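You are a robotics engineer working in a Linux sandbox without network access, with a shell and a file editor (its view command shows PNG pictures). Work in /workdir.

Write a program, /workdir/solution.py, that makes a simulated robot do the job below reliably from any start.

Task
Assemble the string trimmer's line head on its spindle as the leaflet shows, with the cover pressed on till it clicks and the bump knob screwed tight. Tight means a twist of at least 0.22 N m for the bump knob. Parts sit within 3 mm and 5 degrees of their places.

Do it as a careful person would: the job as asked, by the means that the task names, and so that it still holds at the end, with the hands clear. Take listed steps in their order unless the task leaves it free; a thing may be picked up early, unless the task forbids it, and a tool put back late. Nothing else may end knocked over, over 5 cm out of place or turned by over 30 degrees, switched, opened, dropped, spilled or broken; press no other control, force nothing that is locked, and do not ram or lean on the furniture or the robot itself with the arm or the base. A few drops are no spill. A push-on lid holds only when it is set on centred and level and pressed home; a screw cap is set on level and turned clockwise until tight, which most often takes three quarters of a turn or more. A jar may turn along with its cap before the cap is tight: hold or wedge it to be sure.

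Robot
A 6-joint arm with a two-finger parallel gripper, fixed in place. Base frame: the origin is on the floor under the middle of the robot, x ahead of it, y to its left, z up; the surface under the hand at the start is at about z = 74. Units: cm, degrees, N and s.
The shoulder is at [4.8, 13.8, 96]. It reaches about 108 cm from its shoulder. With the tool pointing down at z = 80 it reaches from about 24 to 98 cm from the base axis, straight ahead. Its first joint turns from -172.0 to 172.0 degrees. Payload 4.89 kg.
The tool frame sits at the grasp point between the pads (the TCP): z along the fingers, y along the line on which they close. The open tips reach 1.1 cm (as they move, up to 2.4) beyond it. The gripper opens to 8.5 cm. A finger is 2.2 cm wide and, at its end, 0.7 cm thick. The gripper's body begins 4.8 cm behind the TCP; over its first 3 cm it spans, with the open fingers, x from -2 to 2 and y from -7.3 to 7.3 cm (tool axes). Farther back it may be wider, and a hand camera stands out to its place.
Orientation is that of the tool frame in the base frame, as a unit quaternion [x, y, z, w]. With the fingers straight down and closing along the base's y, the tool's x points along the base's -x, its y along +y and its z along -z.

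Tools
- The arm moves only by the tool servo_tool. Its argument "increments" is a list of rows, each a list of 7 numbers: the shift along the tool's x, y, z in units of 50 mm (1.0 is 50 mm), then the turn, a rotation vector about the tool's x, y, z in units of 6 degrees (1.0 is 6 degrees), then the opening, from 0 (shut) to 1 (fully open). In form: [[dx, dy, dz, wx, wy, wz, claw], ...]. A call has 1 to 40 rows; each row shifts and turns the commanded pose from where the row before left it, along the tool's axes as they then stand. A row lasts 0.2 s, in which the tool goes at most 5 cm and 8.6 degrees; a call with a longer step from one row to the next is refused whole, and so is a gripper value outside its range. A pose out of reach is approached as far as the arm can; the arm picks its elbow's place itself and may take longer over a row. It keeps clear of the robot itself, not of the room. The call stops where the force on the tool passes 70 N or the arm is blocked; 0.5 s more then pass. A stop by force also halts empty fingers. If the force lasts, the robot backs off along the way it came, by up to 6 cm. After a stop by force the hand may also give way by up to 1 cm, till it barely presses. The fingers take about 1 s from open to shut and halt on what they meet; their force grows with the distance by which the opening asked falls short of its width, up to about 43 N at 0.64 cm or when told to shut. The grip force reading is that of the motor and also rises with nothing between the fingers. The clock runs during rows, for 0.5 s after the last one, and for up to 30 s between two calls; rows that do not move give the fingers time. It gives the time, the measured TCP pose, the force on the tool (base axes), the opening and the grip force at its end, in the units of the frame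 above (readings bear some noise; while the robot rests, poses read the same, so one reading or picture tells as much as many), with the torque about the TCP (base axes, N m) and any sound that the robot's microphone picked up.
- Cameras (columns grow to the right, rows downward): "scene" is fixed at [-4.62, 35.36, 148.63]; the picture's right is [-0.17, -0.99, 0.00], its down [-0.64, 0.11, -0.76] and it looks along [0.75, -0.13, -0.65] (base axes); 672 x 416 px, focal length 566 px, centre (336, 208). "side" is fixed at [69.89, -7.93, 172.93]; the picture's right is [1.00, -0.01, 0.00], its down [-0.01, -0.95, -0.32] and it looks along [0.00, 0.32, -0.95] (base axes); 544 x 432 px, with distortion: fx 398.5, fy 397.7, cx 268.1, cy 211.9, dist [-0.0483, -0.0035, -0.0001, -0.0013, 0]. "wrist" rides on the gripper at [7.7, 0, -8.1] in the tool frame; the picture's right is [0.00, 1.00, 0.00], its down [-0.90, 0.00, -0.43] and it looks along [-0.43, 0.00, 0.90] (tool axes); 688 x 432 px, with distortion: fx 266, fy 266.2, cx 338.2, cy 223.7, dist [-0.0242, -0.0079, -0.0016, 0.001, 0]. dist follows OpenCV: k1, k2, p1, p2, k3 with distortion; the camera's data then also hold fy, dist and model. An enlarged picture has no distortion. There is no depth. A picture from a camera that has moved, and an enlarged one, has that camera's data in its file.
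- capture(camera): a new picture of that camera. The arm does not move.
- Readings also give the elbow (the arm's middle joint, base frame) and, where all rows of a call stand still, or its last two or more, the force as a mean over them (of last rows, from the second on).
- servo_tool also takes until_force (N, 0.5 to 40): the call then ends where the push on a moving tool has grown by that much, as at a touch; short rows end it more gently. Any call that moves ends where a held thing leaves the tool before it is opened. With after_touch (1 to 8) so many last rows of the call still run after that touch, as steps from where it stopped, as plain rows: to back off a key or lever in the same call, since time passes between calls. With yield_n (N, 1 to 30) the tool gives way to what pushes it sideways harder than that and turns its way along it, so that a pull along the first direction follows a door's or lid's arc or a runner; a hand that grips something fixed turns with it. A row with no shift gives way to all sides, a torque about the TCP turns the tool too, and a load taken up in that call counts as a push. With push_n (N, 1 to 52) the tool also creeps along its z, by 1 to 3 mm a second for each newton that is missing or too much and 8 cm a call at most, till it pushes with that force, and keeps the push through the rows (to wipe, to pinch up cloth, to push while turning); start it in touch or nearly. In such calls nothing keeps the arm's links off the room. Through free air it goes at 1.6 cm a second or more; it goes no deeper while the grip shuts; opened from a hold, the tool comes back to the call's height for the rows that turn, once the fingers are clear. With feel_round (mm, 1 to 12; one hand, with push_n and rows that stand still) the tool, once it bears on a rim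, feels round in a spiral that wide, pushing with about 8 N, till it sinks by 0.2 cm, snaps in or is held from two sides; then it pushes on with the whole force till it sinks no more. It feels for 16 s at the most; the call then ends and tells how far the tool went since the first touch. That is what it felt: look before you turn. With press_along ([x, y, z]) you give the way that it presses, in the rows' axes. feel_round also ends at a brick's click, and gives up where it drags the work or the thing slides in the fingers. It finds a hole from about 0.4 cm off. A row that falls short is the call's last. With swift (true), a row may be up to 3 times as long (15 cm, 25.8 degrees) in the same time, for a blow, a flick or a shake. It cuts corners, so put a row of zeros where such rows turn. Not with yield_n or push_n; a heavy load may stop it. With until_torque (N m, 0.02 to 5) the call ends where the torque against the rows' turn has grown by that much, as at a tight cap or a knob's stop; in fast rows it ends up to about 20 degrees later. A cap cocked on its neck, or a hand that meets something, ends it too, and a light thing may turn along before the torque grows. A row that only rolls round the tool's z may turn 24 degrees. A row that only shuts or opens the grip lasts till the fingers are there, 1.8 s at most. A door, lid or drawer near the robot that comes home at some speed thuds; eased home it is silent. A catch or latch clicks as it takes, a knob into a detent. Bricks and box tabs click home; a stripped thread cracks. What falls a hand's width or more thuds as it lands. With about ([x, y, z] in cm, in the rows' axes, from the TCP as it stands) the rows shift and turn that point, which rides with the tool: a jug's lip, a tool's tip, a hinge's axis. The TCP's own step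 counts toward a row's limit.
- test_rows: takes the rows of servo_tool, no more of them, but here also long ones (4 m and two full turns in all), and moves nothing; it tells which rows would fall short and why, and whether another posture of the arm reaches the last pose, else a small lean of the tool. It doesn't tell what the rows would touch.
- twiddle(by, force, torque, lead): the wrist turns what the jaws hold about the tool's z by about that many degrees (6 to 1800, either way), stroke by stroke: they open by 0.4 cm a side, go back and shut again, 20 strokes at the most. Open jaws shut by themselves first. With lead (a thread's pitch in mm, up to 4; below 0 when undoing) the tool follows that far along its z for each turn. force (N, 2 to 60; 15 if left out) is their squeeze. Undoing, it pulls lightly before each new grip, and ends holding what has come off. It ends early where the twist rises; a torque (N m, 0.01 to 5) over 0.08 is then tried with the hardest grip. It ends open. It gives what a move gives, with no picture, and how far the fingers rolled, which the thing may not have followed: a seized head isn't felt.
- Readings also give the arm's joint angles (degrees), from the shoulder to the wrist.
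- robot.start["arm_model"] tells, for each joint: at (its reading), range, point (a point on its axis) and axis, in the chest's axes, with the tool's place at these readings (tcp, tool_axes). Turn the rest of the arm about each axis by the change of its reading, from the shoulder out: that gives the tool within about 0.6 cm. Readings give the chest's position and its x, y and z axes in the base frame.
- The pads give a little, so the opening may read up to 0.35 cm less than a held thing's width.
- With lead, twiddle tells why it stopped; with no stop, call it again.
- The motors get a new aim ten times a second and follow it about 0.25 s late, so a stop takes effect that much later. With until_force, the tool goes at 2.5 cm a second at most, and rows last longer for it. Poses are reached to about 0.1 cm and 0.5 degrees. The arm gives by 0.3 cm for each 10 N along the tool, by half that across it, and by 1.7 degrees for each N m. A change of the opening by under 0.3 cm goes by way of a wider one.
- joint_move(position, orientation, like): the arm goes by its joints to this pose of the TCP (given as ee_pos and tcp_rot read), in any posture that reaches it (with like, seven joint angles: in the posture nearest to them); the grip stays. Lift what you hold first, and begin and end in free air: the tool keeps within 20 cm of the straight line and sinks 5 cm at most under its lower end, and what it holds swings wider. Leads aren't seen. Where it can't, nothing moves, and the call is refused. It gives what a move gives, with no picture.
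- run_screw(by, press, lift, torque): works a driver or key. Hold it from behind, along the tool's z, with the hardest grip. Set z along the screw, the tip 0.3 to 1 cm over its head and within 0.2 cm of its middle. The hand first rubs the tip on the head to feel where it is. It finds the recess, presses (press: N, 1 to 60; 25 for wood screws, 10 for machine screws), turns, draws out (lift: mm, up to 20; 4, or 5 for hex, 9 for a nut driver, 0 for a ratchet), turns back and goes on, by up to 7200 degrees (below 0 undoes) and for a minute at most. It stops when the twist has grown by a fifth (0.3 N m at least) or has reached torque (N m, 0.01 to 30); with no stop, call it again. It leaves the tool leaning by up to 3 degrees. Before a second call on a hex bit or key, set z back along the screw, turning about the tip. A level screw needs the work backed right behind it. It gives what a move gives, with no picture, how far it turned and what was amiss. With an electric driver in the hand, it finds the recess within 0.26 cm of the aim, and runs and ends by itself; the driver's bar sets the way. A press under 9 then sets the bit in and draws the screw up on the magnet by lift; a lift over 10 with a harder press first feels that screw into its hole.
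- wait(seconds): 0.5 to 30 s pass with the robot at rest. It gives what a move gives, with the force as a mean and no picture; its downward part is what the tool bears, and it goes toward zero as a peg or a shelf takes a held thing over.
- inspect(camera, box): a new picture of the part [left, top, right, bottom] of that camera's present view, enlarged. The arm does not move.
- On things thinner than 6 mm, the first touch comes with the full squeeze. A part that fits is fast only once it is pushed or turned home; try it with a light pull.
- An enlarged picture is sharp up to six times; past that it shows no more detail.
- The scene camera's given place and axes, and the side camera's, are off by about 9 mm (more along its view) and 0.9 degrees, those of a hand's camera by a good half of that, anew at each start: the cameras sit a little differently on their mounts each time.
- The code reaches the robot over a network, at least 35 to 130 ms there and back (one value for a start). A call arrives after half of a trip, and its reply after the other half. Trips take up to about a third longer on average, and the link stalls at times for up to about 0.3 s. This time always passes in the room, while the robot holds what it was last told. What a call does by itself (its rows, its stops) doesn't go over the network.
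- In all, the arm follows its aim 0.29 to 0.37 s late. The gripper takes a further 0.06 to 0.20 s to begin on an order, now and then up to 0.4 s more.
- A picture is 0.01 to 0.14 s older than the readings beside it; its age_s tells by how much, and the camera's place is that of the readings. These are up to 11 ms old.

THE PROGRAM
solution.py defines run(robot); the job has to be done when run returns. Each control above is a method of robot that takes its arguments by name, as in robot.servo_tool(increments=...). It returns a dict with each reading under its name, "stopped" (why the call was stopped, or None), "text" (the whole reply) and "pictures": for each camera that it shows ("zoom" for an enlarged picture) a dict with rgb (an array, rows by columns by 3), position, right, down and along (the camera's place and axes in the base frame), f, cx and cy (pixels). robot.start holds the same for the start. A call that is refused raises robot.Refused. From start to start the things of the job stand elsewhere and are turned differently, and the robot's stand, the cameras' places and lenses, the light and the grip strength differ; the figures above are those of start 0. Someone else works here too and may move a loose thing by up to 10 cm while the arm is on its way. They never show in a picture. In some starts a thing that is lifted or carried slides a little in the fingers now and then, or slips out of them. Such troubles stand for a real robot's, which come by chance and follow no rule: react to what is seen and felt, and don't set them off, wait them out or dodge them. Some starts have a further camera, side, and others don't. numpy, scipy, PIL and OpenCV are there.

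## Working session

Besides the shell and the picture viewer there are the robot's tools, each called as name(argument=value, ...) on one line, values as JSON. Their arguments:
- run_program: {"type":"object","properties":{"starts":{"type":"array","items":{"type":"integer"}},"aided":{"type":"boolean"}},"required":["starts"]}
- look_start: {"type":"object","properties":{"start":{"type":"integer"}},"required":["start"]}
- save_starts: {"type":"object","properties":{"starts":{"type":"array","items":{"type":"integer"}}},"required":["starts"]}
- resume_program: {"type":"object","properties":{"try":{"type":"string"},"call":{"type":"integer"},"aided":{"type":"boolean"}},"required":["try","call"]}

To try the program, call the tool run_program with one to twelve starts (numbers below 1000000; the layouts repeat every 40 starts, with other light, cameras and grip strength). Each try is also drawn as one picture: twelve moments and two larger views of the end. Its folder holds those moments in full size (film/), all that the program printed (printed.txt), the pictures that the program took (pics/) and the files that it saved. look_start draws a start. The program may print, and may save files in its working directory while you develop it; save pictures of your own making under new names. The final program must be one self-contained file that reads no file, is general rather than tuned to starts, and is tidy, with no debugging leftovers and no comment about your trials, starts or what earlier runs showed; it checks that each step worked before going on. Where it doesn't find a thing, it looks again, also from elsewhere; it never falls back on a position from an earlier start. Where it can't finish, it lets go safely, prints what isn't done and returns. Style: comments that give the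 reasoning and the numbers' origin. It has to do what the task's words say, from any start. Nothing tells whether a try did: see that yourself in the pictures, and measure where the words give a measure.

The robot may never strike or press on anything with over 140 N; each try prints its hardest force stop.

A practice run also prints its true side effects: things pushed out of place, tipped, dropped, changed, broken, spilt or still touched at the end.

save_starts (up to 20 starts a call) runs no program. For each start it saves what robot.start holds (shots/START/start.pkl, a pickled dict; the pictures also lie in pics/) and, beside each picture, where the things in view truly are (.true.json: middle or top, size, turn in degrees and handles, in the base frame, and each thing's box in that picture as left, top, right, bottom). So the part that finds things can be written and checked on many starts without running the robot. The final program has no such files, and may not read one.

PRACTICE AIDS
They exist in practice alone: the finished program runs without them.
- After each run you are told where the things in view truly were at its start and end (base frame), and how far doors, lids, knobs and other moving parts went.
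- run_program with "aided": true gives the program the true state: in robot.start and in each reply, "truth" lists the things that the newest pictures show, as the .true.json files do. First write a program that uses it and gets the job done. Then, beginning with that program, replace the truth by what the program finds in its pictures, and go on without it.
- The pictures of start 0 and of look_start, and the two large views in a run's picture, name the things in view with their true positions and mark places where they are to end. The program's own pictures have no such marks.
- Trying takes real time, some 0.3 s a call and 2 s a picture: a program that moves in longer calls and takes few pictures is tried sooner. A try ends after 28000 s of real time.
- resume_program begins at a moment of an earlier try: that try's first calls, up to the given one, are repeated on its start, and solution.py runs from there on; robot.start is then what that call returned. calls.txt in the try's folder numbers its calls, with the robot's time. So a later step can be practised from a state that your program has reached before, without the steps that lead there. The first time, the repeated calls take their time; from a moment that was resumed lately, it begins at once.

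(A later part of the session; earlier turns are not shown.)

View /workdir/tmp/a.png

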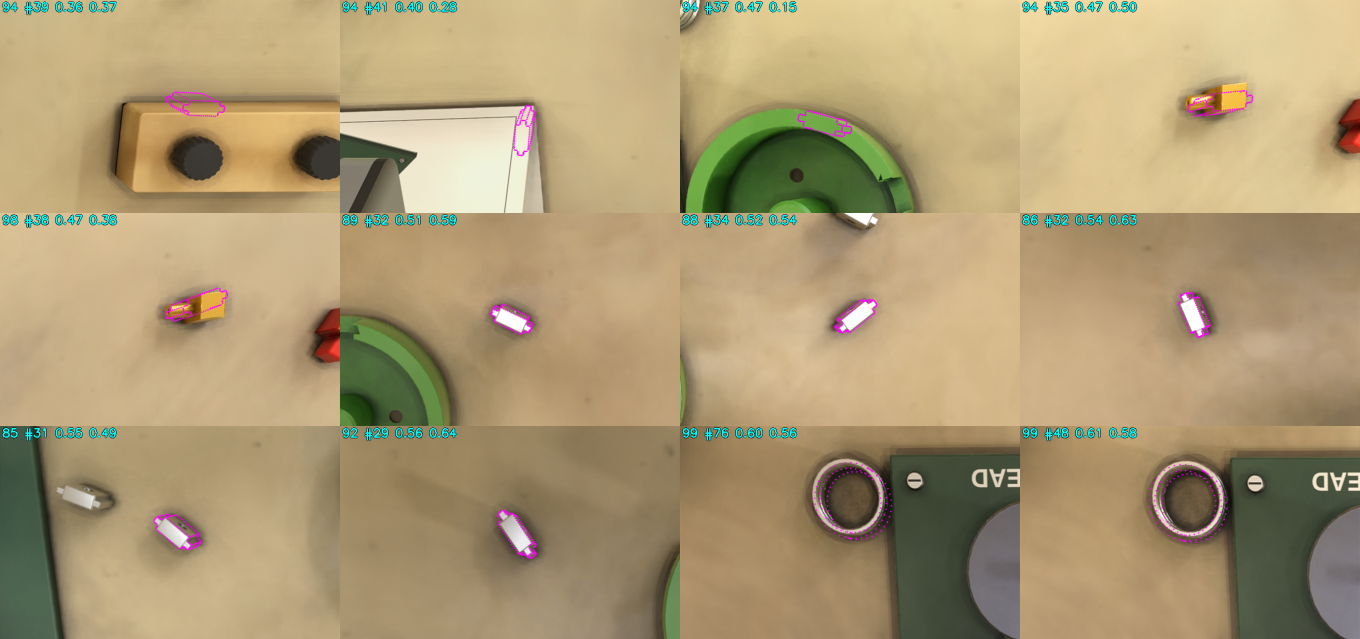

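```bash
cd /workdir && wc -l src/*.py && cat build.py && cat src/10_head.py src/20_shapes.py src/25_parts.py
```

```text
  119 src/10_head.py
  153 src/20_shapes.py
  126 src/25_parts.py
  182 src/30_view.py
  102 src/35_find.py
  128 src/40_arm.py
   69 src/45_eyes.py
  212 src/50_bench.py
  148 src/60_hand.py
  163 src/70_job.py
 1402 total
import glob, sys
src=''.join(open(f).read() for f in sorted(glob.glob('/workdir/src/[0-9]*.py')))
for extra in sys.argv[1:]:
    src+=open(f'/workdir/tools/{extra}.py').read()
open('/workdir/solution.py','w').write(src.rstrip()+'\n')
compile(src,'solution.py','exec'); print(len(src.splitlines()),'lines')
"""Assemble the string trimmer's bump-feed line head on its spindle.

The leaflet's order is: housing (its two floor holes on the drive pins), two
eyelets (down the grooved slots), spring, spool, cover (pressed till it snaps)
and bump knob (screwed tight).

The fits leave about 0.6 mm of play, while the hand camera sits some 5 mm off
its given place. So the camera is first calibrated on the fixture. After that
each part is located by fitting a wire model to the edges in enlarged pictures:
on the bench, again in the fingers, and once more where it was put.

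Units are cm, degrees, N and N m. A pose is a 4 x 4 matrix in the base frame.
The sizes of the parts were measured by such edge fits on close-up pictures.
"""
import collections
import contextlib
import functools
import itertools

import cv2
import numpy as np
from scipy import ndimage
from scipy.optimize import least_squares
from scipy.spatial.transform import Rotation

BENCH_Z = 74.0      # as given; the calibration refines it
FULL_OPEN = 8.5
UP = np.array([0.0, 0.0, 1.0])


class Setback(Exception):
    """A step did not work out. The hand is free and it may be tried again."""


# ---------------------------------------------------------------- geometry

def turn(axis, degrees):
    out = np.eye(4)
    out[:3, :3] = Rotation.from_euler(axis, degrees, degrees=True).as_matrix()
    return out


def shift(x=0.0, y=0.0, z=0.0):
    out = np.eye(4)
    out[:3, 3] = x, y, z
    return out


def upright(x, y, z, yaw=0.0):
    return shift(x, y, z) @ turn("z", yaw)


def nudge(six):
    """The pose for a shift and a rotation vector (radians)."""
    out = shift(*six[:3])
    out[:3, :3] = Rotation.from_rotvec(six[3:6]).as_matrix()
    return out


def inverse(pose):
    return np.linalg.inv(pose)


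def apply(pose, points):
    return np.asarray(points, float) @ pose[:3, :3].T + pose[:3, 3]


def rotvec(pose):
    return Rotation.from_matrix(pose[:3, :3]).as_rotvec()


def yaw_of(pose):
    return np.degrees(np.arctan2(pose[1, 0], pose[0, 0]))


def tilt_of(pose):
    return np.degrees(np.arccos(np.clip(pose[2, 2], -1, 1)))


def apart(a, b):
    """Level distance between the origins of two poses."""
    return np.linalg.norm(a[:2, 3] - b[:2, 3])


def blend(a, b, share):
    out = a @ nudge(np.r_[0, 0, 0, share * rotvec(inverse(a) @ b)])
    out[:3, 3] += share * (b[:3, 3] - a[:3, 3])
    return out


def wrap(degrees):
    return (degrees + 180) % 360 - 180


def unit(vectors):
    return vectors / (np.linalg.norm(vectors, axis=-1, keepdims=True) + 1e-12)


def raised(pose, by):
    return shift(z=by) @ pose


def backed(tool, by):
    return tool @ shift(z=-by)


def swung(pose, degrees):
    """The pose turned about the vertical through its origin."""
    return upright(*pose[:3, 3], degrees) @ shift(*-pose[:3, 3]) @ pose


def fan(pose, limit, step):
    return [swung(pose, angle) for angle in np.arange(-limit, limit + step / 2, step)]


def fingers_down(heading, lean=0.0):
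    """Tool orientation whose camera faces `heading`; a lean swings the fingers that way."""
    return turn("z", heading) @ turn("y", 180 - lean)


# ------------------------------------------------------------------ shapes

def arc(radius, z, count, start=0.0, end=360.0, middle=(0.0, 0.0)):
    """Samples of a level circular edge, as rows of point and tangent."""
    a = np.radians(start + (end - start) * (np.arange(count) + 0.5) / count)
    return np.c_[middle[0] + radius * np.cos(a), middle[1] + radius * np.sin(a),
                 np.full(count, z), -np.sin(a), np.cos(a), np.zeros(count)]


def line(a, b, count):
    """Samples of a straight edge, as rows of point and tangent."""
    a, b = np.array(a, float), np.array(b, float)
    along = (np.arange(count)[:, None] + 1) / (count + 1)
    return np.c_[a + along * (b - a), np.tile(unit(b - a), (count, 1))]


class Shape:
    """A rigid thing: solids that hide and collide, and edges that show in pictures.

    rings are (inner radius, outer radius, low z, high z), boxes (low corner, high
    corner). barrels (radius, low z, high z, samples) and the dome (radius, z, rise)
    are curved faces, whose outline depends on the point of view.
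    """

    def __init__(self, rings=(), boxes=(), edges=(), barrels=(), dome=None):
        self.rings, self.boxes = list(rings), np.array(boxes, float).reshape(-1, 2, 3)
        self.edges, self.barrels, self.dome = list(edges), barrels, dome

    def outline(self, eye):
        """The edge samples that can be seen from `eye` (in the shape's frame)."""
        found = list(self.edges)
        bearing, distance = np.arctan2(eye[1], eye[0]), np.hypot(eye[0], eye[1])
        for radius, low, high, count in self.barrels:
            if distance > 1.3 * radius:
                for a in bearing + np.arccos(radius / distance) * np.array([1, -1]):
                    x, y = radius * np.cos(a), radius * np.sin(a)
                    found.append(line((x, y, low), (x, y, high), count))
        if self.dome:
            # A squashed sphere: take the outline on the unit sphere and squash it back.
            radius, z, rise = self.dome
            size = np.array([radius, radius, rise])
            seen_from = (eye - z * UP) / size
            near = 1 / np.linalg.norm(seen_from)
            facing = Rotation.align_vectors([seen_from * near], [UP])[0]
            rim = arc(np.sqrt(1 - near ** 2), near, 48)
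            rim = np.c_[facing.apply(rim[:, :3]) * size + z * UP, facing.apply(rim[:, 3:]) * size]
            found.append(rim[rim[:, 2] > z + 0.25 * rise])
        found = np.vstack(found)
        return found[~self.hides(found[:, :3], eye)]

    def hides(self, points, eye, grown=-0.04):
        """Whether the solids cut the sight lines; shrunk a hair, so as to spare own edges."""
        ray = eye - points + 1e-9
        hidden = np.zeros(len(points), bool)
        for low, high in self.boxes:
            a, b = (low - grown - points) / ray, (high + grown - points) / ray
            enter, leave = np.minimum(a, b).max(1), np.maximum(a, b).min(1)
            hidden |= np.maximum(enter, 0) < np.minimum(leave, 1)
        closest = -(points[:, :2] * ray[:, :2]).sum(1) / (ray[:, :2] ** 2).sum(1)
        for inner, outer, low, high in self.rings:
            a, b = ((z - points[:, 2]) / ray[:, 2] for z in (low - grown, high + grown))
            enter, leave = np.maximum(np.minimum(a, b), 0), np.minimum(np.maximum(a, b), 1)
            first, last, least = (np.linalg.norm((points + t[:, None] * ray)[:, :2], axis=1)
                                  for t in (enter, leave, np.clip(closest, enter, leave)))
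            hidden |= ((enter < leave) & (least < outer + grown)
                       & (np.maximum(first, last) > inner - grown))
        return hidden

    def distance(self, points):
        """How far each point is from the solids (below 0 inside)."""
        radial = np.c_[np.linalg.norm(points[:, :2], axis=1), points[:, 2]]
        beyond = [np.maximum(low - points, points - high) for low, high in self.boxes]
        beyond += [np.maximum((inner or -outer, low) - radial, radial - (outer, high))
                   for inner, outer, low, high in self.rings]
        return np.min([np.linalg.norm(np.maximum(d, 0), axis=1) + np.minimum(d.max(1), 0)
                       for d in beyond], axis=0)


SIDES = (1, -1)
CORNERS = [(s, t) for s in SIDES for t in SIDES]

# The fixture's frame lies on the bench under the spindle. x runs along the plate
# towards the clamp and the leaflet; the two drive pins lie on that axis.
DISC_Z, SPINDLE_Z = 5.0, 10.9
PLATE_FRONT, PLATE_BACK, PLATE_SIDE, PLATE_Z = -5.5, 15.0, 7.0, 0.65


class Fixture(Shape):
    def __init__(self):
        super().__init__(
            rings=[(0, 2.5, 0, 4.5), (0, 3.0, 4.5, DISC_Z), (0, 0.4, DISC_Z, SPINDLE_Z - 0.25)],
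            boxes=[((PLATE_FRONT, -PLATE_SIDE, 0), (PLATE_BACK, PLATE_SIDE, PLATE_Z)),
                   ((2, -1.7, 0), (9, 1.7, 4.0)), ((8.8, -3.3, 0), (12.3, 3.3, 4.4)),
                   ((12, -1.3, 0), (14.8, 1.3, 3.7))],
            edges=[arc(0.3, SPINDLE_Z, 12)], barrels=[(0.4, DISC_Z + 0.3, 9.3, 12)])

    def outline(self, eye):
        """Of a thin side's two edges only the one against the background is sharp."""
        found = []
        for x, facing in ((PLATE_FRONT, eye[0] < PLATE_FRONT), (PLATE_BACK, eye[0] > PLATE_BACK)):
            z = 0 if facing else PLATE_Z
            found.append(line((x, -PLATE_SIDE, z), (x, PLATE_SIDE, z), 20))
        for side in SIDES:
            y, z = side * PLATE_SIDE, 0 if side * eye[1] > PLATE_SIDE else PLATE_Z
            found.append(line((PLATE_FRONT, y, z), (PLATE_BACK, y, z), 28))
        screws = [(0.35, 0.95, 6, (x, side * 5.8)) for x in (-4.3, 13.8) for side in SIDES]
        for radius, z, count, middle in screws + [(3.0, DISC_Z, 50, (0, 0))]:
            to_eye = eye[:2] - middle
            bearing = np.degrees(np.arctan2(to_eye[1], to_eye[0]))
            near = np.degrees(np.arccos(min(1, radius / np.linalg.norm(to_eye))))
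            found.append(arc(radius, z, count, bearing + near, bearing + 360 - near, middle))
        found = np.vstack(found)
        return np.vstack([found[~self.hides(found[:, :3], eye)], super().outline(eye)])


FIXTURE = Fixture()

# The leaflet is an A3 card leaning back on a foot; its frame leans with it.
LEAFLET_LEAN = 28
LEAFLET = Shape(boxes=[((0, -21, 0), (16.5, 21, 30))],
                edges=[line((0, -21, 0), (0, 21, 0), 40)]
                + [line((0, s * 21, 0), (0, s * 21, 30), 30) for s in SIDES])


def tip_reach(opening):
    """How far the tips reach beyond the TCP: they swing on 5.75 cm links (1.1 to 2.4 cm)."""
    return np.sqrt(5.75 ** 2 - (opening / 2 - 0.55) ** 2) - 3.32


def hand_shape(opening):
    """Boxes round the pads, finger backs, knuckles, links and body (tool frame)."""
    y, tip = opening / 2, tip_reach(opening)
    half = [((-1.1, y, tip - 3.8), (1.1, y + 0.75, tip)),
            ((-0.8, y + 0.7, tip - 4.5), (0.8, y + 1.45, tip - 0.8)),
            ((-1.95, y + 0.1, tip - 5.8), (1.95, y + 1.5, tip - 3.8)),
            ((-1.4, y + 1.5, tip - 5.8), (1.4, y + 3.2, tip - 4.4)),
            ((-1.95, min(y + 0.1, 1.9), -4.8), (1.95, min(y + 4.0, 7.4), tip - 5.8))]
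    mirrored = [((a[0], -b[1], a[2]), (b[0], -a[1], b[2])) for a, b in half]
    return Shape(boxes=half + mirrored + [((-2, -7.3, -9.5), (2, 7.3, -4.8)),
                                          ((-4, -4, -20), (4, 4, -7.8))])


@functools.lru_cache(64)
def hand_points(opening):
    """Points on the faces of the hand and its camera, closest together on the fingers."""
    points = []
    for low, high in np.array([*hand_shape(opening).boxes, [(4, -2.4, -13), (10.8, 2.4, -7.1)]]):
        spacing = 0.7 if high[2] > -4.5 else 1.3
        axes = [np.linspace(a, b, int((b - a) / spacing) + 2) for a, b in zip(low, high)]
        grid = np.stack(np.meshgrid(*axes), -1).reshape(-1, 3)
        points.append(grid[((grid == low) | (grid == high)).any(1)])
    return np.vstack(points)

# tool is the tool's pose in the part's frame. regrips is how often the part has to be put down
# before it can be mounted: 1 to stand it on a roomier spot, 2 if it is first laid down there.
Hold = collections.namedtuple("Hold", "tool width opening regrips")
LEANS = (0, 9, -9, 17, -17, 24, -24, 32, -32, -45)      # further forward, the camera dips too low


class Part(Shape):
    """A loose part, with its origin in the middle of its foot.

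    The fingers close on `width` with their tips `tips` above the foot. A keyed part is held
    across its x axis. Its foot meets the head at `entry` above the bench and ends at `seat`.
    """

    def __init__(self, name, radius, height, width, tips, entry, seat, keyed=False, **shape):
        super().__init__(**shape)
        self.name, self.radius, self.height, self.keyed = name, radius, height, keyed
        self.width, self.tips, self.entry, self.seat = width, tips, entry, seat
        self.middle = np.array([0, 0, height / 2])
        self.hull = np.vstack([arc(r, z, int(8 * r) + 4) for z in (0, height)
                               for r in np.arange(radius, 0, -1.0)])[:, :3]
        self.grain = 0.04 * (radius + 1)    # for rough searches, where the slant is a guess
        # A stubby part can also rest on its side, which is taken to be with its x axis down.
        self.stubby = radius < 3
        self.lying = shift(z=(width - height) / 2) @ self.tipped("y", 90)

    def tipped(self, axis, degrees):
        """A turn about the part's middle."""
        return shift(*self.middle) @ turn(axis, degrees) @ shift(*-self.middle)

    def attitudes(self, middle, step):
        """Poses round a point, from upright to lying, about `step` degrees apart."""
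        place = shift(*middle - self.middle)
        return [pose @ self.tipped("y", tilt)
                for tilt in range(0, 91, step) for pose in fan(place, 180 - step / 2, step)]

    def holds(self, pose):
        """All ways to take the part. An eyelet may also be taken across its tongues."""
        across = TONGUES if self is EYELET else self.width
        lying = tilt_of(pose) > 60
        # The tips' height, and how low the corner of a leaning finger may dip.
        high, low = self.tips, 0.3 if self.stubby else self.tips
        if lying:
            high, low = self.width / 2 - 0.8, 0.15
        holds = []
        for aside, lean in itertools.product((0, 0.5, -0.5) if lying else (0,), LEANS):
            tips = aside, 0, max(high, low + 1.1 * abs(np.sin(np.radians(lean))))
            for angle in range(0, 360, 90 if lying or self is EYELET else 15):
                square = angle % 180 == 90
                width = (self.height if lying else self.width) if square else across
                tool = pinch(angle, lean, width, tips)
                if lying:
                    holds.append((inverse(self.lying) @ tool, width, 2))
                else:
                    holds.append((tool, width, int(lean != 0 or self.keyed and not square)))
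        if lying:
            # Taken aslant it can be turned upright, with the fingers' corners 0.15 cm off the
            # bench both before and after. Only the knob's ends differ.
            tool = pinch(180, -53, across, (0.81 - self.width / 2, 0, 1.03))
            ends = (0,) if self is KNOB else (0, 180)
            holds += [(self.tipped("x", end) @ tool, across, 1) for end in ends]
        return [Hold(tool, width, width + play, regrips)
                for play in (2, 0.9) for tool, width, regrips in holds]


def pinch(heading, lean, width, tips):
    """The tool's pose with the fingers shut to `width` and their tips at a given point."""
    return backed(turn("z", heading) @ shift(*tips) @ fingers_down(0, lean), tip_reach(width))


SLOT_RADIUS, RIM_Z = 5.0, 3.16      # the slots lie on the housing's x axis, the pin holes on y
TONGUES = 2.2                       # an eyelet's width across its tongues

HOUSING = Part(
    "housing", radius=5.4, height=4.2, width=2.4, tips=1.7, entry=SPINDLE_Z, seat=DISC_Z,
    keyed=True,
    rings=[(4.6, 5.4, 0, RIM_Z), (0.45, 4.7, 0, 0.4), (0.45, 1.2, 0, 4.03), (0.45, 1.04, 0, 4.19)],
    edges=[arc(r, RIM_Z, 32, a, a + 152) for r in (4.6, 5.4) for a in (14, 194)]
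    + [arc(r, 1.2, 6, a, a + 16) for r in (4.6, 5.4) for a in (-8, 172)]
    + [line((s * 4.52, t * 0.86, RIM_Z), (s * 4.8, t * 0.86, RIM_Z), 4) for s, t in CORNERS]
    + [line((s * x, t * 0.86, 1.2), (s * x, t * 0.86, RIM_Z), 6)
       for s, t in CORNERS for x in (4.52, 5.33)]
    + [arc(0.36, 0.4, 20, middle=(0, s * 2.4)) for s in SIDES]
    + [arc(1.04, 4.19, 20), arc(1.2, 4.03, 20), arc(0.45, 4.12, 16)],
    barrels=[(1.2, 1.0, 3.8, 6), (5.4, 0.5, RIM_Z, 4)])

EYELET = Part(
    "eyelet", radius=1.15, height=2.0, width=0.8, tips=1.1, entry=8.2, seat=6.2, keyed=True,
    boxes=[((-0.4, -0.78, 0), (0.4, 0.78, 2)), ((-0.16, -1.08, 0), (0.16, 1.08, 2))],
    edges=[edge for z in (0.07, 1.97) for s in SIDES for edge in (
        line((s * 0.4, -0.8, z), (s * 0.4, 0.8, z), 14),
        line((-0.16, s * 1.08, z), (0.16, s * 1.08, z), 5))]
    + [edge for s, t in CORNERS for edge in (
        line((s * 0.16, t * 1.07, 0), (s * 0.16, t * 1.07, 2), 8),
        line((s * 0.4, t * 0.74, 0), (s * 0.4, t * 0.74, 2), 8))]
    + [edge for z in (0.07, 1.99) for s, t in CORNERS for edge in (
        line((s * 0.16, t * 0.8, z), (s * 0.16, t * 1.08, z), 4),
        line((s * 0.16, t * 0.78, z), (s * 0.4, t * 0.78, z), 3))])

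# All that shows of an eyelet in its slot.
EYELET_TOP = Shape(edges=[edge for edge in EYELET.edges if edge[:, 2].min() > 1.9])

SPRING = Part(
    "spring", radius=1.75, height=1.4, width=3.45, tips=0.3, entry=9.2, seat=5.4,
    rings=[(1.44, 1.7, 0, 1.33)],
    edges=[arc(r, z, 40) for r in (1.44, 1.7) for z in (0.08, 1.33)],
    barrels=[(1.7, 0.1, 1.3, 4)])

SPOOL = Part(
    "spool", radius=4.2, height=4.0, width=3.8, tips=2.5, entry=9.2, seat=5.8,
    rings=[(1.27, 4.2, 0, 0.2), (1.27, 3.7, 0, 2.1), (1.27, 4.2, 1.95, 2.1), (1.27, 1.9, 0, 3.85),
           (1.27, 1.75, 0, 4.0)],
    edges=[arc(4.2, 2.08, 64), arc(4.2, 0.19, 40), arc(1.9, 3.85, 32), arc(1.75, 4.0, 32),
           arc(1.27, 3.95, 32)],
    barrels=[(1.9, 2.2, 3.8, 5)])

COVER = Part(
    "cover", radius=5.85, height=2.0, width=5.05, tips=1.15, entry=9.2, seat=7.6,
    rings=[(2.05, 5.85, 0, 0.82), (2.05, 2.5, 0, 2.0)],
    edges=[arc(5.85, 0.82, 80), arc(5.85, 0.0, 64), arc(2.5, 2.0, 40), arc(2.05, 2.0, 40)])

KNOB = Part(
    "knob", radius=2.1, height=2.3, width=4.1, tips=0.3, entry=SPINDLE_Z, seat=9.8,
    rings=[(0, 2.03, 0, 1.4), (0, 1.6, 0, 1.9)],
    edges=[arc(2.05, 0.08, 60), arc(2.03, 1.4, 60)],
    barrels=[(2.04, 0, 1.4, 5)], dome=(1.98, 1.42, 0.85))
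```

```bash
cd /workdir && cat src/30_view.py src/35_find.py src/40_arm.py src/45_eyes.py
```

```text
# ---------------------------------------------------------------- pictures

FAINTEST_EDGE = 2.5     # colour levels a pixel; the grain of the smoothed pictures stays below
FEWEST_POINTS = 60      # of the 100 to 300 on an outline; a smaller piece fits almost anywhere


class View:
    """One picture with its camera.

    `mount` corrects the given camera: a shift, a rotation vector and a relative error of
    the focal length. `screens` are (shape, pose) pairs known to stand in the line of sight.
    """

    def __init__(self, picture, mount=np.zeros(7), screens=()):
        self.rgb = picture["rgb"]
        self.size = np.array(self.rgb.shape[1::-1])
        self.given = shift(*picture["position"])
        axes = np.array([picture["right"], picture["down"], picture["along"]]).T
        self.given[:3, :3] = Rotation.from_matrix(axes).as_matrix()
        self.given_focal = np.array([picture["f"], picture.get("fy", picture["f"])])
        self.centre = np.array([picture["cx"], picture["cy"]]) - 0.5
        self.bulge = picture.get("dist", [0.0])[0]
        self.screens = list(screens)
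        self.smooth = cv2.GaussianBlur(self.rgb.astype(np.float32), (0, 0), 0.8)
        self.edge_maps = functools.lru_cache(1)(self.edge_maps)
        self.remount(mount)

    def remount(self, mount):
        self.pose = self.given @ nudge(mount)
        self.focal = self.given_focal * (1 + mount[6])
        self.eye = self.pose[:3, 3]

    def project(self, points):
        local = (np.asarray(points) - self.eye) @ self.pose[:3, :3]
        flat = local[..., :2] / np.maximum(local[..., 2:], 0.1)
        if self.bulge:      # only whole pictures have it, and they serve rough searches only
            flat = flat * (1 + self.bulge * np.minimum((flat ** 2).sum(-1, keepdims=True), 2.5))
        return flat * self.focal + self.centre

    def pixels_per_cm(self, point):
        return self.focal[0] / max(1, (point - self.eye) @ self.pose[:3, 2])

    def shows(self, points, grown=0.03):
        """Which points fall inside the picture and behind no screen."""
        pixels = self.project(points)
        shown = ((pixels > 3) & (pixels < self.size - 4)).all(1)
        for shape, pose in self.screens:
            back = inverse(pose)
            shown &= ~shape.hides(apply(back, points), apply(back, self.eye), grown)
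        return shown

    def sample(self, image, pixels):
        return cv2.remap(image, pixels.astype(np.float32), None, cv2.INTER_LINEAR,
                         borderMode=cv2.BORDER_REPLICATE)

    def outline(self, shape, pose):
        """Visible edge points (shape's frame), their pixels and their normals in the picture."""
        edges = shape.outline(apply(inverse(pose), self.eye))
        edges = edges[self.shows(apply(pose, edges[:, :3]))]
        pixels = self.project(apply(pose, edges[:, :3]))
        along = unit(self.project(apply(pose, edges[:, :3] + 0.01 * edges[:, 3:])) - pixels)
        return edges[:, :3], pixels, along[:, ::-1] * (-1, 1)

    def trace(self, shape, pose, reach):
        """Seek each model edge within `reach` pixels across it.

        Gives the model points, the normals, the pixels found and the colour step there.
        """
        points, pixels, normals = self.outline(shape, pose)
        if not len(points):
            return points, normals, pixels, np.zeros(0)
        steps = np.arange(-np.ceil(reach) - 1, np.ceil(reach) + 1.1, 0.5)
        across = pixels[:, None] + steps[:, None] * normals[:, None]
        along = (normals[:, ::-1] * (1, -1))[:, None]
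        colour = np.mean([self.sample(self.smooth, across + k * along) for k in range(-2, 3)], 0)
        slope = np.linalg.norm(colour[:, 2:] - colour[:, :-2], axis=2)
        before, here, after = slope[:, :-2], slope[:, 1:-1], slope[:, 2:]
        steps = steps[2:-2]
        # The root keeps a faint edge in the right place ahead of a strong one beside it.
        merit = np.sqrt(here) * (here >= before) * (here > after) * np.exp(-(steps / reach) ** 2)
        best = np.arange(len(points)), merit.argmax(1)
        a, b, c = before[best], here[best], after[best]
        offset = steps[best[1]] + 0.5 * np.clip(0.5 * (a - c) / (a - 2 * b + c - 1e-6), -1, 1)
        return points, normals, pixels + offset[:, None] * normals, b * (merit[best] > 0)

    def edge_maps(self, scale, border):
        """For 12 directions of the normal: how surely such an edge lies within a pixel (0..1)."""
        small = cv2.resize(self.smooth, None, fx=scale, fy=scale, interpolation=cv2.INTER_AREA)
        gx, gy = (cv2.Scharr(small, cv2.CV_32F, *order) / 32 for order in ((1, 0), (0, 1)))
        xx, yy, xy = (gx * gx).sum(2), (gy * gy).sum(2), (gx * gy).sum(2)
        strength, angle = np.sqrt(xx + yy), 0.5 * np.arctan2(2 * xy, xx - yy)
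        # A soft shadow is as steep as its surroundings; a true edge stands out from them.
        around = cv2.GaussianBlur(strength, (0, 0), 2.5)
        sure = np.clip(strength / (0.8 * around + 1.5 + np.median(strength)) - 0.6, 0, 1)
        cross = cv2.getStructuringElement(cv2.MORPH_CROSS, (3, 3))
        return [np.pad(cv2.dilate(sure * np.cos(angle - k * np.pi / 12) ** 16, cross), border)
                for k in range(12)]

    def votes(self, shape, pose, shifts, scale, span):
        """For each shift of the pose, how many outline points lie on edges; and of how many."""
        points, pixels, normals = self.outline(shape, pose)
        if not len(points):
            return np.zeros(shifts.shape[:2]), 0
        maps = self.edge_maps(scale, span + 1)
        corners = np.rint((pixels + 0.5) * scale + 0.5).astype(int)
        kinds = np.rint(np.arctan2(normals[:, 1], normals[:, 0]) * 12 / np.pi).astype(int) % 12
        hits = sum(maps[k][v:v + 2 * span + 1, u:u + 2 * span + 1]
                   for (u, v), k in zip(corners, kinds))
        middle = apply(pose, points.mean(0))
        offsets = (self.project(middle + shifts) - self.project(middle)) * scale
        return self.sample(np.pad(hits, 1), offsets + span + 1), len(points)


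def match(views, shape, guesses, radius, grain, rise=0.0):
    """Try each guessed pose up to `radius` aside and `rise` up or down, in steps of `grain`.

    Gives the best pose and the share of its outline that lies on edges.
    """
    aside = np.linspace(-radius, radius, 2 * int(radius / grain) + 3)
    up = np.linspace(-rise, rise, int(rise / grain) + 1)
    shifts = np.stack(np.meshgrid(aside, aside, up), -1).reshape(len(aside), -1, 3)
    scales = [min(1.0, 1 / (grain * view.pixels_per_cm(guesses[0][:3, 3]))) for view in views]
    span = int((radius + rise / 2) / grain) + 1
    best, best_score = guesses[0], 0.0
    for guess in guesses:
        hits, counts = zip(*(view.votes(shape, guess, shifts, scale, span)
                             for view, scale in zip(views, scales)))
        score = sum(hits) / max(sum(counts), FEWEST_POINTS * len(views))
        if score.max() > best_score:
            best, best_score = shift(*shifts.reshape(-1, 3)[score.argmax()]) @ guess, score.max()
    return best, best_score


def misses(view, pose, traced):
    """Pixels by which the model edges, at this pose, miss the traced ones."""
    points, normals, pixels, strength = traced
    off = ((view.project(apply(pose, points)) - pixels) * normals).sum(1)
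    return off[strength > FAINTEST_EDGE]


def robust(off):
    """Residuals whose squares give Cauchy's loss, so that stray edges hardly pull."""
    return np.sign(off) * np.sqrt(np.log1p(off ** 2))


def refine(views, shape, pose, leeway, reaches=(0.25, 0.12, 0.06), axes=None):
    """Fit the pose to the edges, which are sought within shrinking reaches (cm).

    `leeway` gives, for the three shifts (cm) and turns (degrees) along `axes` (a pose;
    the base's axes at the shape by default), how far it may plausibly be off; 0 fixes it.
    Gives the pose and the share of the outline that was found.
    """
    axes = shift(*pose[:3, 3]) if axes is None else axes
    leeway = np.r_[leeway[:3], np.radians(leeway[3:])]
    free = np.eye(6)[leeway > 0] * leeway
    local = inverse(axes) @ pose
    change = np.zeros(len(free))

    def moved(by):
        return axes @ nudge(by @ free) @ local

    for reach in reaches:
        spans = [max(2.0, reach * view.pixels_per_cm(pose[:3, 3])) for view in views]
        traced = [view.trace(shape, moved(change), span) for view, span in zip(views, spans)]

        def residuals(by):
            at = moved(by)
            off = np.concatenate([3 * misses(view, at, edges) / span
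                                  for view, edges, span in zip(views, traced, spans)])
            return np.r_[robust(off), by]

        change = least_squares(residuals, change, method="lm", max_nfev=200).x
    hits = sum((abs(misses(view, moved(change), edges)) < 0.6 * span).sum()
               for view, edges, span in zip(views, traced, spans))
    return moved(change), hits / max(20, sum(len(edges[0]) for edges in traced))


def best_fit(views, shape, guesses, leeway, **options):
    """Refine each guess; gives the best pose and the share of the outline found for it."""
    return max((refine(views, shape, guess, leeway, **options) for guess in guesses),
               key=lambda fit: fit[1])

def peaks(image, spacing, least):
    """Indices of the local maxima above `least`, highest first."""
    found = np.argwhere((image == ndimage.maximum_filter(image, spacing)) & (image > least))
    return found[np.argsort(-image[tuple(found.T)])]


def plate_guesses(view):
    """Poses at which a whole picture, laid flat on the bench, shows a plate-sized green patch."""
    cell, corner = 0.5, np.array([-60.0, -115.0])       # the map spans the arm's reach
    grid = np.stack(np.mgrid[0:360, 0:460], -1) * cell + corner
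    points = np.dstack([grid, np.full(grid.shape[:2], BENCH_Z + PLATE_Z)])
    pixels = view.project(points)
    red, green, blue = view.sample(view.smooth, pixels).transpose(2, 0, 1) + 4
    # Bench and walls are reddish, the robot's caps bluish, and the housing's green lacks blue.
    patch = (green > 1.12 * red) & (green > 1.03 * blue) & (blue > 0.5 * green)
    patch = (patch & ((pixels > 0) & (pixels < view.size - 1)).all(2)).astype(np.float32)
    offsets = np.stack(np.mgrid[-34:35, -34:35], -1) * cell
    half = np.array([(PLATE_BACK - PLATE_FRONT) / 2, PLATE_SIDE])
    yaws = np.arange(0, 180, 6)
    scores = []
    for yaw in yaws:
        outside = (abs(offsets @ turn("z", yaw)[:2, :2]) - half).max(2)
        border, surround = (outside < 0) & (outside > -3), (outside > 0.5) & (outside < 3.5)
        scores.append(cv2.filter2D(patch, -1, border / border.sum() - surround / surround.sum()))
    for i, j in peaks(np.max(scores, 0), 31, 0.2):
        middle = upright(*grid[i, j], BENCH_Z, yaws[np.argmax([s[i, j] for s in scores])])
        if middle[:2, 0] @ grid[i, j] < 0:      # the spindle's end faces the robot
            middle = middle @ turn("z", 180)
        yield middle @ shift(-(PLATE_BACK + PLATE_FRONT) / 2)


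def leaflet_pose(views, fixture):
    """The pose of the leaflet behind the fixture, or None."""
    guesses = [fixture @ upright(x, y, 0, yaw) @ turn("y", LEAFLET_LEAN)
               for x in range(17, 33, 5) for y in range(-15, 16, 5) for yaw in range(-21, 22, 3)]
    for view in views:
        pose, _ = match([view], LEAFLET, guesses, 3.0, 0.4)
        pose, found = refine(views, LEAFLET, pose, (2, 2, 0, 0, 0, 5), (1.5, 0.8, 0.5))
        if found > 0.7:
            return pose
    return None


def bench_colour(view, fixture):
    points = apply(fixture, np.mgrid[-15:15, -40:40, 0:1].reshape(3, -1).T)
    return np.median(view.sample(view.smooth, view.project(points[view.shows(points)])[None])[0], 0)


def tints(view):
    """Red, green and blue relative to the bench's, which cancels the camera's colour cast."""
    return ((view.smooth + 4) / (view.bench_colour + 4)).transpose(2, 0, 1)


def painted(view):
    """Patches too dark or too colourful for steel, which ranges from the bench's hue to white."""
    red, green, blue = tints(view)
    odd = (green < 0.35) | (abs(np.log(green / red) - 0.03) > 0.3) | (blue < 0.6 * red)
    return ndimage.binary_opening(odd)


def marks(view, part):
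    """Pixels that look like the part. Steel mirrors the bench, so only sharp edges tell it."""
    red, green, blue = tints(view)
    if part is HOUSING:
        return (green > 1.2 * red) & (green > 0.8 * blue)
    if part is SPOOL:
        return (red > 1.5 * green) | ((blue > 1.15 * red) & (blue > 1.1) & (red > 0.7))
    if part is COVER:
        return (green < 0.55) & (blue > 1.15 * green)
    if part is KNOB:
        return (blue < 0.55 * green) & (red > green)
    grey = view.smooth.mean(2)
    sharp = abs(grey - cv2.GaussianBlur(grey, (0, 0), 2.0))
    sharp = (sharp > 1.5 + 4 * np.median(sharp)) & ~ndimage.binary_dilation(painted(view), None, 5)
    return ndimage.binary_closing(sharp, iterations=5)


def sightings(view, part, fixture):
    """Places on the bench with a patch of the part's look and size, likeliest first."""
    cell = 0.25
    grid = np.stack(np.mgrid[-22:36:cell, -52:52:cell, 0:1], -1)[:, :, 0]    # this job's bench
    points = apply(fixture, grid + part.middle)
    shown = view.shows(points.reshape(-1, 3), grown=0.4).reshape(grid.shape[:2])
    flat = view.sample(marks(view, part).astype(np.float32), view.project(points)) * shown
    radii = np.hypot(*np.mgrid[-36:37, -36:37]) * cell
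    inside, around = radii < part.radius, abs(radii - part.radius - 1.2) < 0.5
    merit = cv2.filter2D(flat, -1, inside / inside.sum() - around / around.sum())
    merit = cv2.GaussianBlur(merit, (0, 0), 1.5)
    guesses = [fixture @ shift(*grid[i, j])
               for i, j in peaks(merit, int(3 * part.radius / cell), 0.2)]
    return [guess for guess in guesses if apart(guess, view.pose) < 34]     # not too slanting


def right_colour(view, part, pose):
    """Tells the part from things of a like outline, such as a brass piece from an eyelet."""
    inside = np.zeros(view.rgb.shape[:2], np.uint8)
    cv2.fillConvexPoly(inside, cv2.convexHull(view.outline(part, pose)[1].astype(np.int32)), 1)
    if part is EYELET:
        return painted(view)[inside > 0].mean() < 0.35
    return part is not KNOB or marks(view, part)[inside > 0].mean() > 0.25


# --------------------------------------------------------------------- arm

class Arm:
    """Moves the tool to poses, by way of servo_tool's relative rows."""

    def __init__(self, robot):
        self.robot = robot
        self.heard = ""
        self.bias = np.zeros(3)
        self.note(robot.start)
        self.aim = self.pose
        self.opening = min(FULL_OPEN, self.width)
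        # Link lengths from the arm's own description, measured in the plane of the arm.
        model = robot.start["arm_model"]
        base, _, _, elbow, wrist, _, _ = np.array(model["point"])
        normal, outward = np.array(model["axis"][1]), -np.array(model["axis"][5])
        to_tool = np.array(model["tcp"]) - wrist
        self.shoulder = base + robot.start["chest position"]
        self.stretch = sum(np.linalg.norm(np.cross(link, normal))
                           for link in (elbow - base, wrist - elbow))
        self.wrist_link = to_tool @ outward
        self.tool_link = (np.array(model["tcp"]) - model["point"][5]) @ model["axis"][6]
        self.side_step = (np.array(model["point"][5]) - base) @ normal

    def note(self, reply):
        self.reply = reply
        self.pose = shift(*reply["ee_pos"] - self.bias)
        self.pose[:3, :3] = Rotation.from_quat(reply["tcp_rot"]).as_matrix()
        self.width = reply["gripper_width"]
        self.heard += str(reply.get("heard", ""))

    def rebias(self, bias):
        """From now on take this much off the position readings."""
        change, self.bias = shift(*self.bias - bias), bias
        self.pose, self.aim = change @ self.pose, change @ self.aim

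    def bearing(self, point):
        """The first joint's angle with the wrist over this point."""
        x, y = np.asarray(point[:2]) - self.shoulder[:2]
        return np.degrees(np.arctan2(y, x) - np.arcsin(min(1, self.side_step / np.hypot(x, y))))

    def posture(self, pose):
        """For a tool pose: the first joint's angle, the last one's and the wrist's three joints."""
        centre = apply(pose, (0, 0, -self.tool_link))
        first = self.bearing(centre)
        normal = turn("z", first)[:3, 1]
        inward = unit(np.cross(normal, pose[:3, 2]))
        roll = np.degrees(np.arctan2(-inward @ pose[:3, 1], inward @ pose[:3, 0]))
        return first, roll, np.cumsum([centre, self.wrist_link * inward, -self.side_step * normal], 0)

    def reaches(self, pose):
        """With a margin: the last joint ends at 175 degrees, and a straight elbow is slow."""
        _, roll, wrist = self.posture(pose)
        return abs(roll) < 168 and 22 < np.linalg.norm(wrist[2] - self.shoulder) < self.stretch - 1

    def drawn_in(self, pose):
        """The pose, moved towards the shoulder if it lies beyond the arm's stretch."""
        span = self.posture(pose)[2][2] - self.shoulder
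        excess = np.hypot(*span[:2]) - np.sqrt((self.stretch - 0.7) ** 2 - span[2] ** 2)
        return shift(*-max(excess, 0) * unit(span[:2])) @ pose

    def body(self, pose, opening):
        """Points on the hand and on the wrist's joints, which are taken as 13 cm balls."""
        ball = 6.5 * unit(np.mgrid[-1:1:4j, -1:1:4j, -1:1:4j].reshape(3, -1).T)
        return np.vstack([apply(pose, hand_points(round(opening, 1))),
                          *(joint + ball for joint in self.posture(pose)[2])])

    def path(self, targets, step):
        """Poses from the aim through the targets, `step` cm and 7 degrees apart at most."""
        poses = [self.aim]
        for target in targets:
            # The wrist cannot roll past its end, so the heading may have to go the long way.
            start, unswung = poses[-1], target.copy()
            (first0, roll0, _), (first1, roll1, _) = self.posture(start), self.posture(target)
            swing = (first1 - roll1) - (first0 - roll0)
            unswung[:3, :3] = (turn("z", -swing) @ target)[:3, :3]
            angle = abs(swing) + np.degrees(np.linalg.norm(rotvec(inverse(start) @ unswung)))
            length = np.linalg.norm(target[:3, 3] - start[:3, 3])
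            count = int(max(length / step, angle / 7)) + 1
            for share in np.arange(1, count + 1) / count:
                pose = blend(start, unswung, share)
                pose[:3, :3] = (turn("z", share * swing) @ pose)[:3, :3]
                poses.append(pose)
        return poses

    def rows(self, targets, step):
        poses = self.path(targets, step)
        changes = [inverse(a) @ b for a, b in zip(poses, poses[1:])]
        return [[*change[:3, 3] / 5, *np.degrees(rotvec(change)) / 6] for change in changes]

    def send(self, rows, **options):
        """Run rows at the present opening; tells why they were cut short, or None."""
        rows = [[*map(float, row), float(self.opening / FULL_OPEN)] for row in rows]
        for first in range(0, len(rows), 40):
            self.note(self.robot.servo_tool(increments=rows[first:first + 40], **options))
            if self.reply["stopped"] or "out of reach" in self.reply["text"]:
                return self.reply["stopped"] or "out of reach"
        return None

    def move(self, *targets, step=3.5, **options):
        """Go through the targets; tells why the move was cut short, or None."""
        rest = [] if options else [np.zeros(6)]     # the arm follows a third of a second late
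        cut = self.send(self.rows(targets, step) + rest, **options)
        # Rows count from the commanded pose, which is not reported. The tool scatters by
        # 0.1 cm round it, so half of what is missed is put down to the aim; a stop resets it.
        self.aim = blend(targets[-1], self.pose, 1.0 if cut else 0.5)
        return cut

    def settle(self, target, within=0.05, tries=6):
        """Repeat a short move till the reading agrees, since single moves scatter."""
        for _ in range(tries):
            if apart(self.pose, target) < within and abs(self.pose[2, 3] - target[2, 3]) < 0.1:
                break
            self.move(target, step=1.0)

    def lower(self, target, force=5, step=0.4):
        """A slow move that ends at a touch; tells whether it was cut short."""
        return bool(self.move(target, step=step, until_force=force))

    def press(self, force, rows=(np.zeros(6),) * 6, **options):
        self.send(rows, push_n=force, **options)
        self.aim = self.pose

    def grip(self, opening):
        self.opening = min(opening, FULL_OPEN)
        self.send([np.zeros(6)])


CAMERA = shift(7.7, 0, -8.06) @ turn("y", -25.46) @ turn("z", 90)    # as given, in the tool frame


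def viewpoint(point, heading, distance, lean=0.0):
    """The tool pose that shows the point 17 degrees off the fingers' line, clear of them."""
    pose = shift(*point) @ fingers_down(heading, lean)
    return pose @ shift(*-CAMERA[:3, 3] - distance * turn("y", -17)[:3, 2])


class Eyes:
    """Takes pictures with the hand camera."""

    def __init__(self, robot, arm):
        self.robot, self.arm = robot, arm
        self.finder = View(robot.start["pictures"]["wrist"])
        self.mount = np.zeros(7)
        self.offsets = []
        self.bench_colour = None

    def look(self, point=None, radius=None, screens=()):
        """An undistorted picture: of everything, or enlarged to `radius` cm round a point."""
        size = self.finder.size
        middle, half = size / 2, size / 2
        if point is not None:
            self.finder.given = self.arm.pose @ CAMERA
            self.finder.remount(self.mount)
            pixels = self.finder.project(point + radius * np.vstack([np.eye(3), -np.eye(3)])
                                         @ self.finder.pose[:3, :3].T)
            half = half * np.clip((np.ptp(pixels, axis=0) / size).max(), 1 / 6, 1)
            middle = np.clip((pixels.min(0) + pixels.max(0)) / 2, half, size - half)
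        box = [int(round(edge)) for edge in (*middle - half, *middle + half)]
        picture = self.robot.inspect(camera="wrist", box=box)["pictures"]["zoom"]
        view = View(picture, self.mount, screens)
        view.tool, view.bench_colour = view.given @ inverse(CAMERA), self.bench_colour
        view.screens.append((hand_shape(self.arm.width), view.tool))
        # The arm's readings and the camera's place disagree by a steady millimetre.
        self.offsets.append(self.arm.reply["ee_pos"] - view.tool[:3, 3])
        self.arm.rebias(np.mean(self.offsets[-8:], axis=0))
        return view

    def calibrate(self, views, poses):
        """Fit the mount and one pose of the fixture to views that each show it at `poses`.

        Gives that pose and the share of the fixture's outline that lies on edges.
        """
        # How far off they may be: the mount's shift, turn and focal length; the fixture.
        leeway = np.r_[0.5, 0.5, 0.5, 0.01, 0.01, 0.01, 0.002, 2, 2, 1, 5]
        first = np.r_[poses[0][:3, 3], yaw_of(poses[0])]

        def adopt(change):
            self.mount = (change * leeway)[:7]
            for view in views:
                view.remount(self.mount)
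            return upright(*first + (change * leeway)[7:])

        def residuals(change):
            pose = adopt(change)
            off = np.concatenate([misses(view, pose, edges) for view, edges in zip(views, traced)])
            return np.r_[robust(off), change]

        change = np.zeros(len(leeway))
        for reach in (4, 4, 2.5):
            traced = [view.trace(FIXTURE, pose, reach) for view, pose in zip(views, poses)]
            fit = least_squares(residuals, change, method="lm", max_nfev=600)
            change = fit.x
            poses = [adopt(change)] * len(views)
        return poses[0], (abs(fit.fun) < 1).sum() / sum(len(edges[0]) for edges in traced)
```

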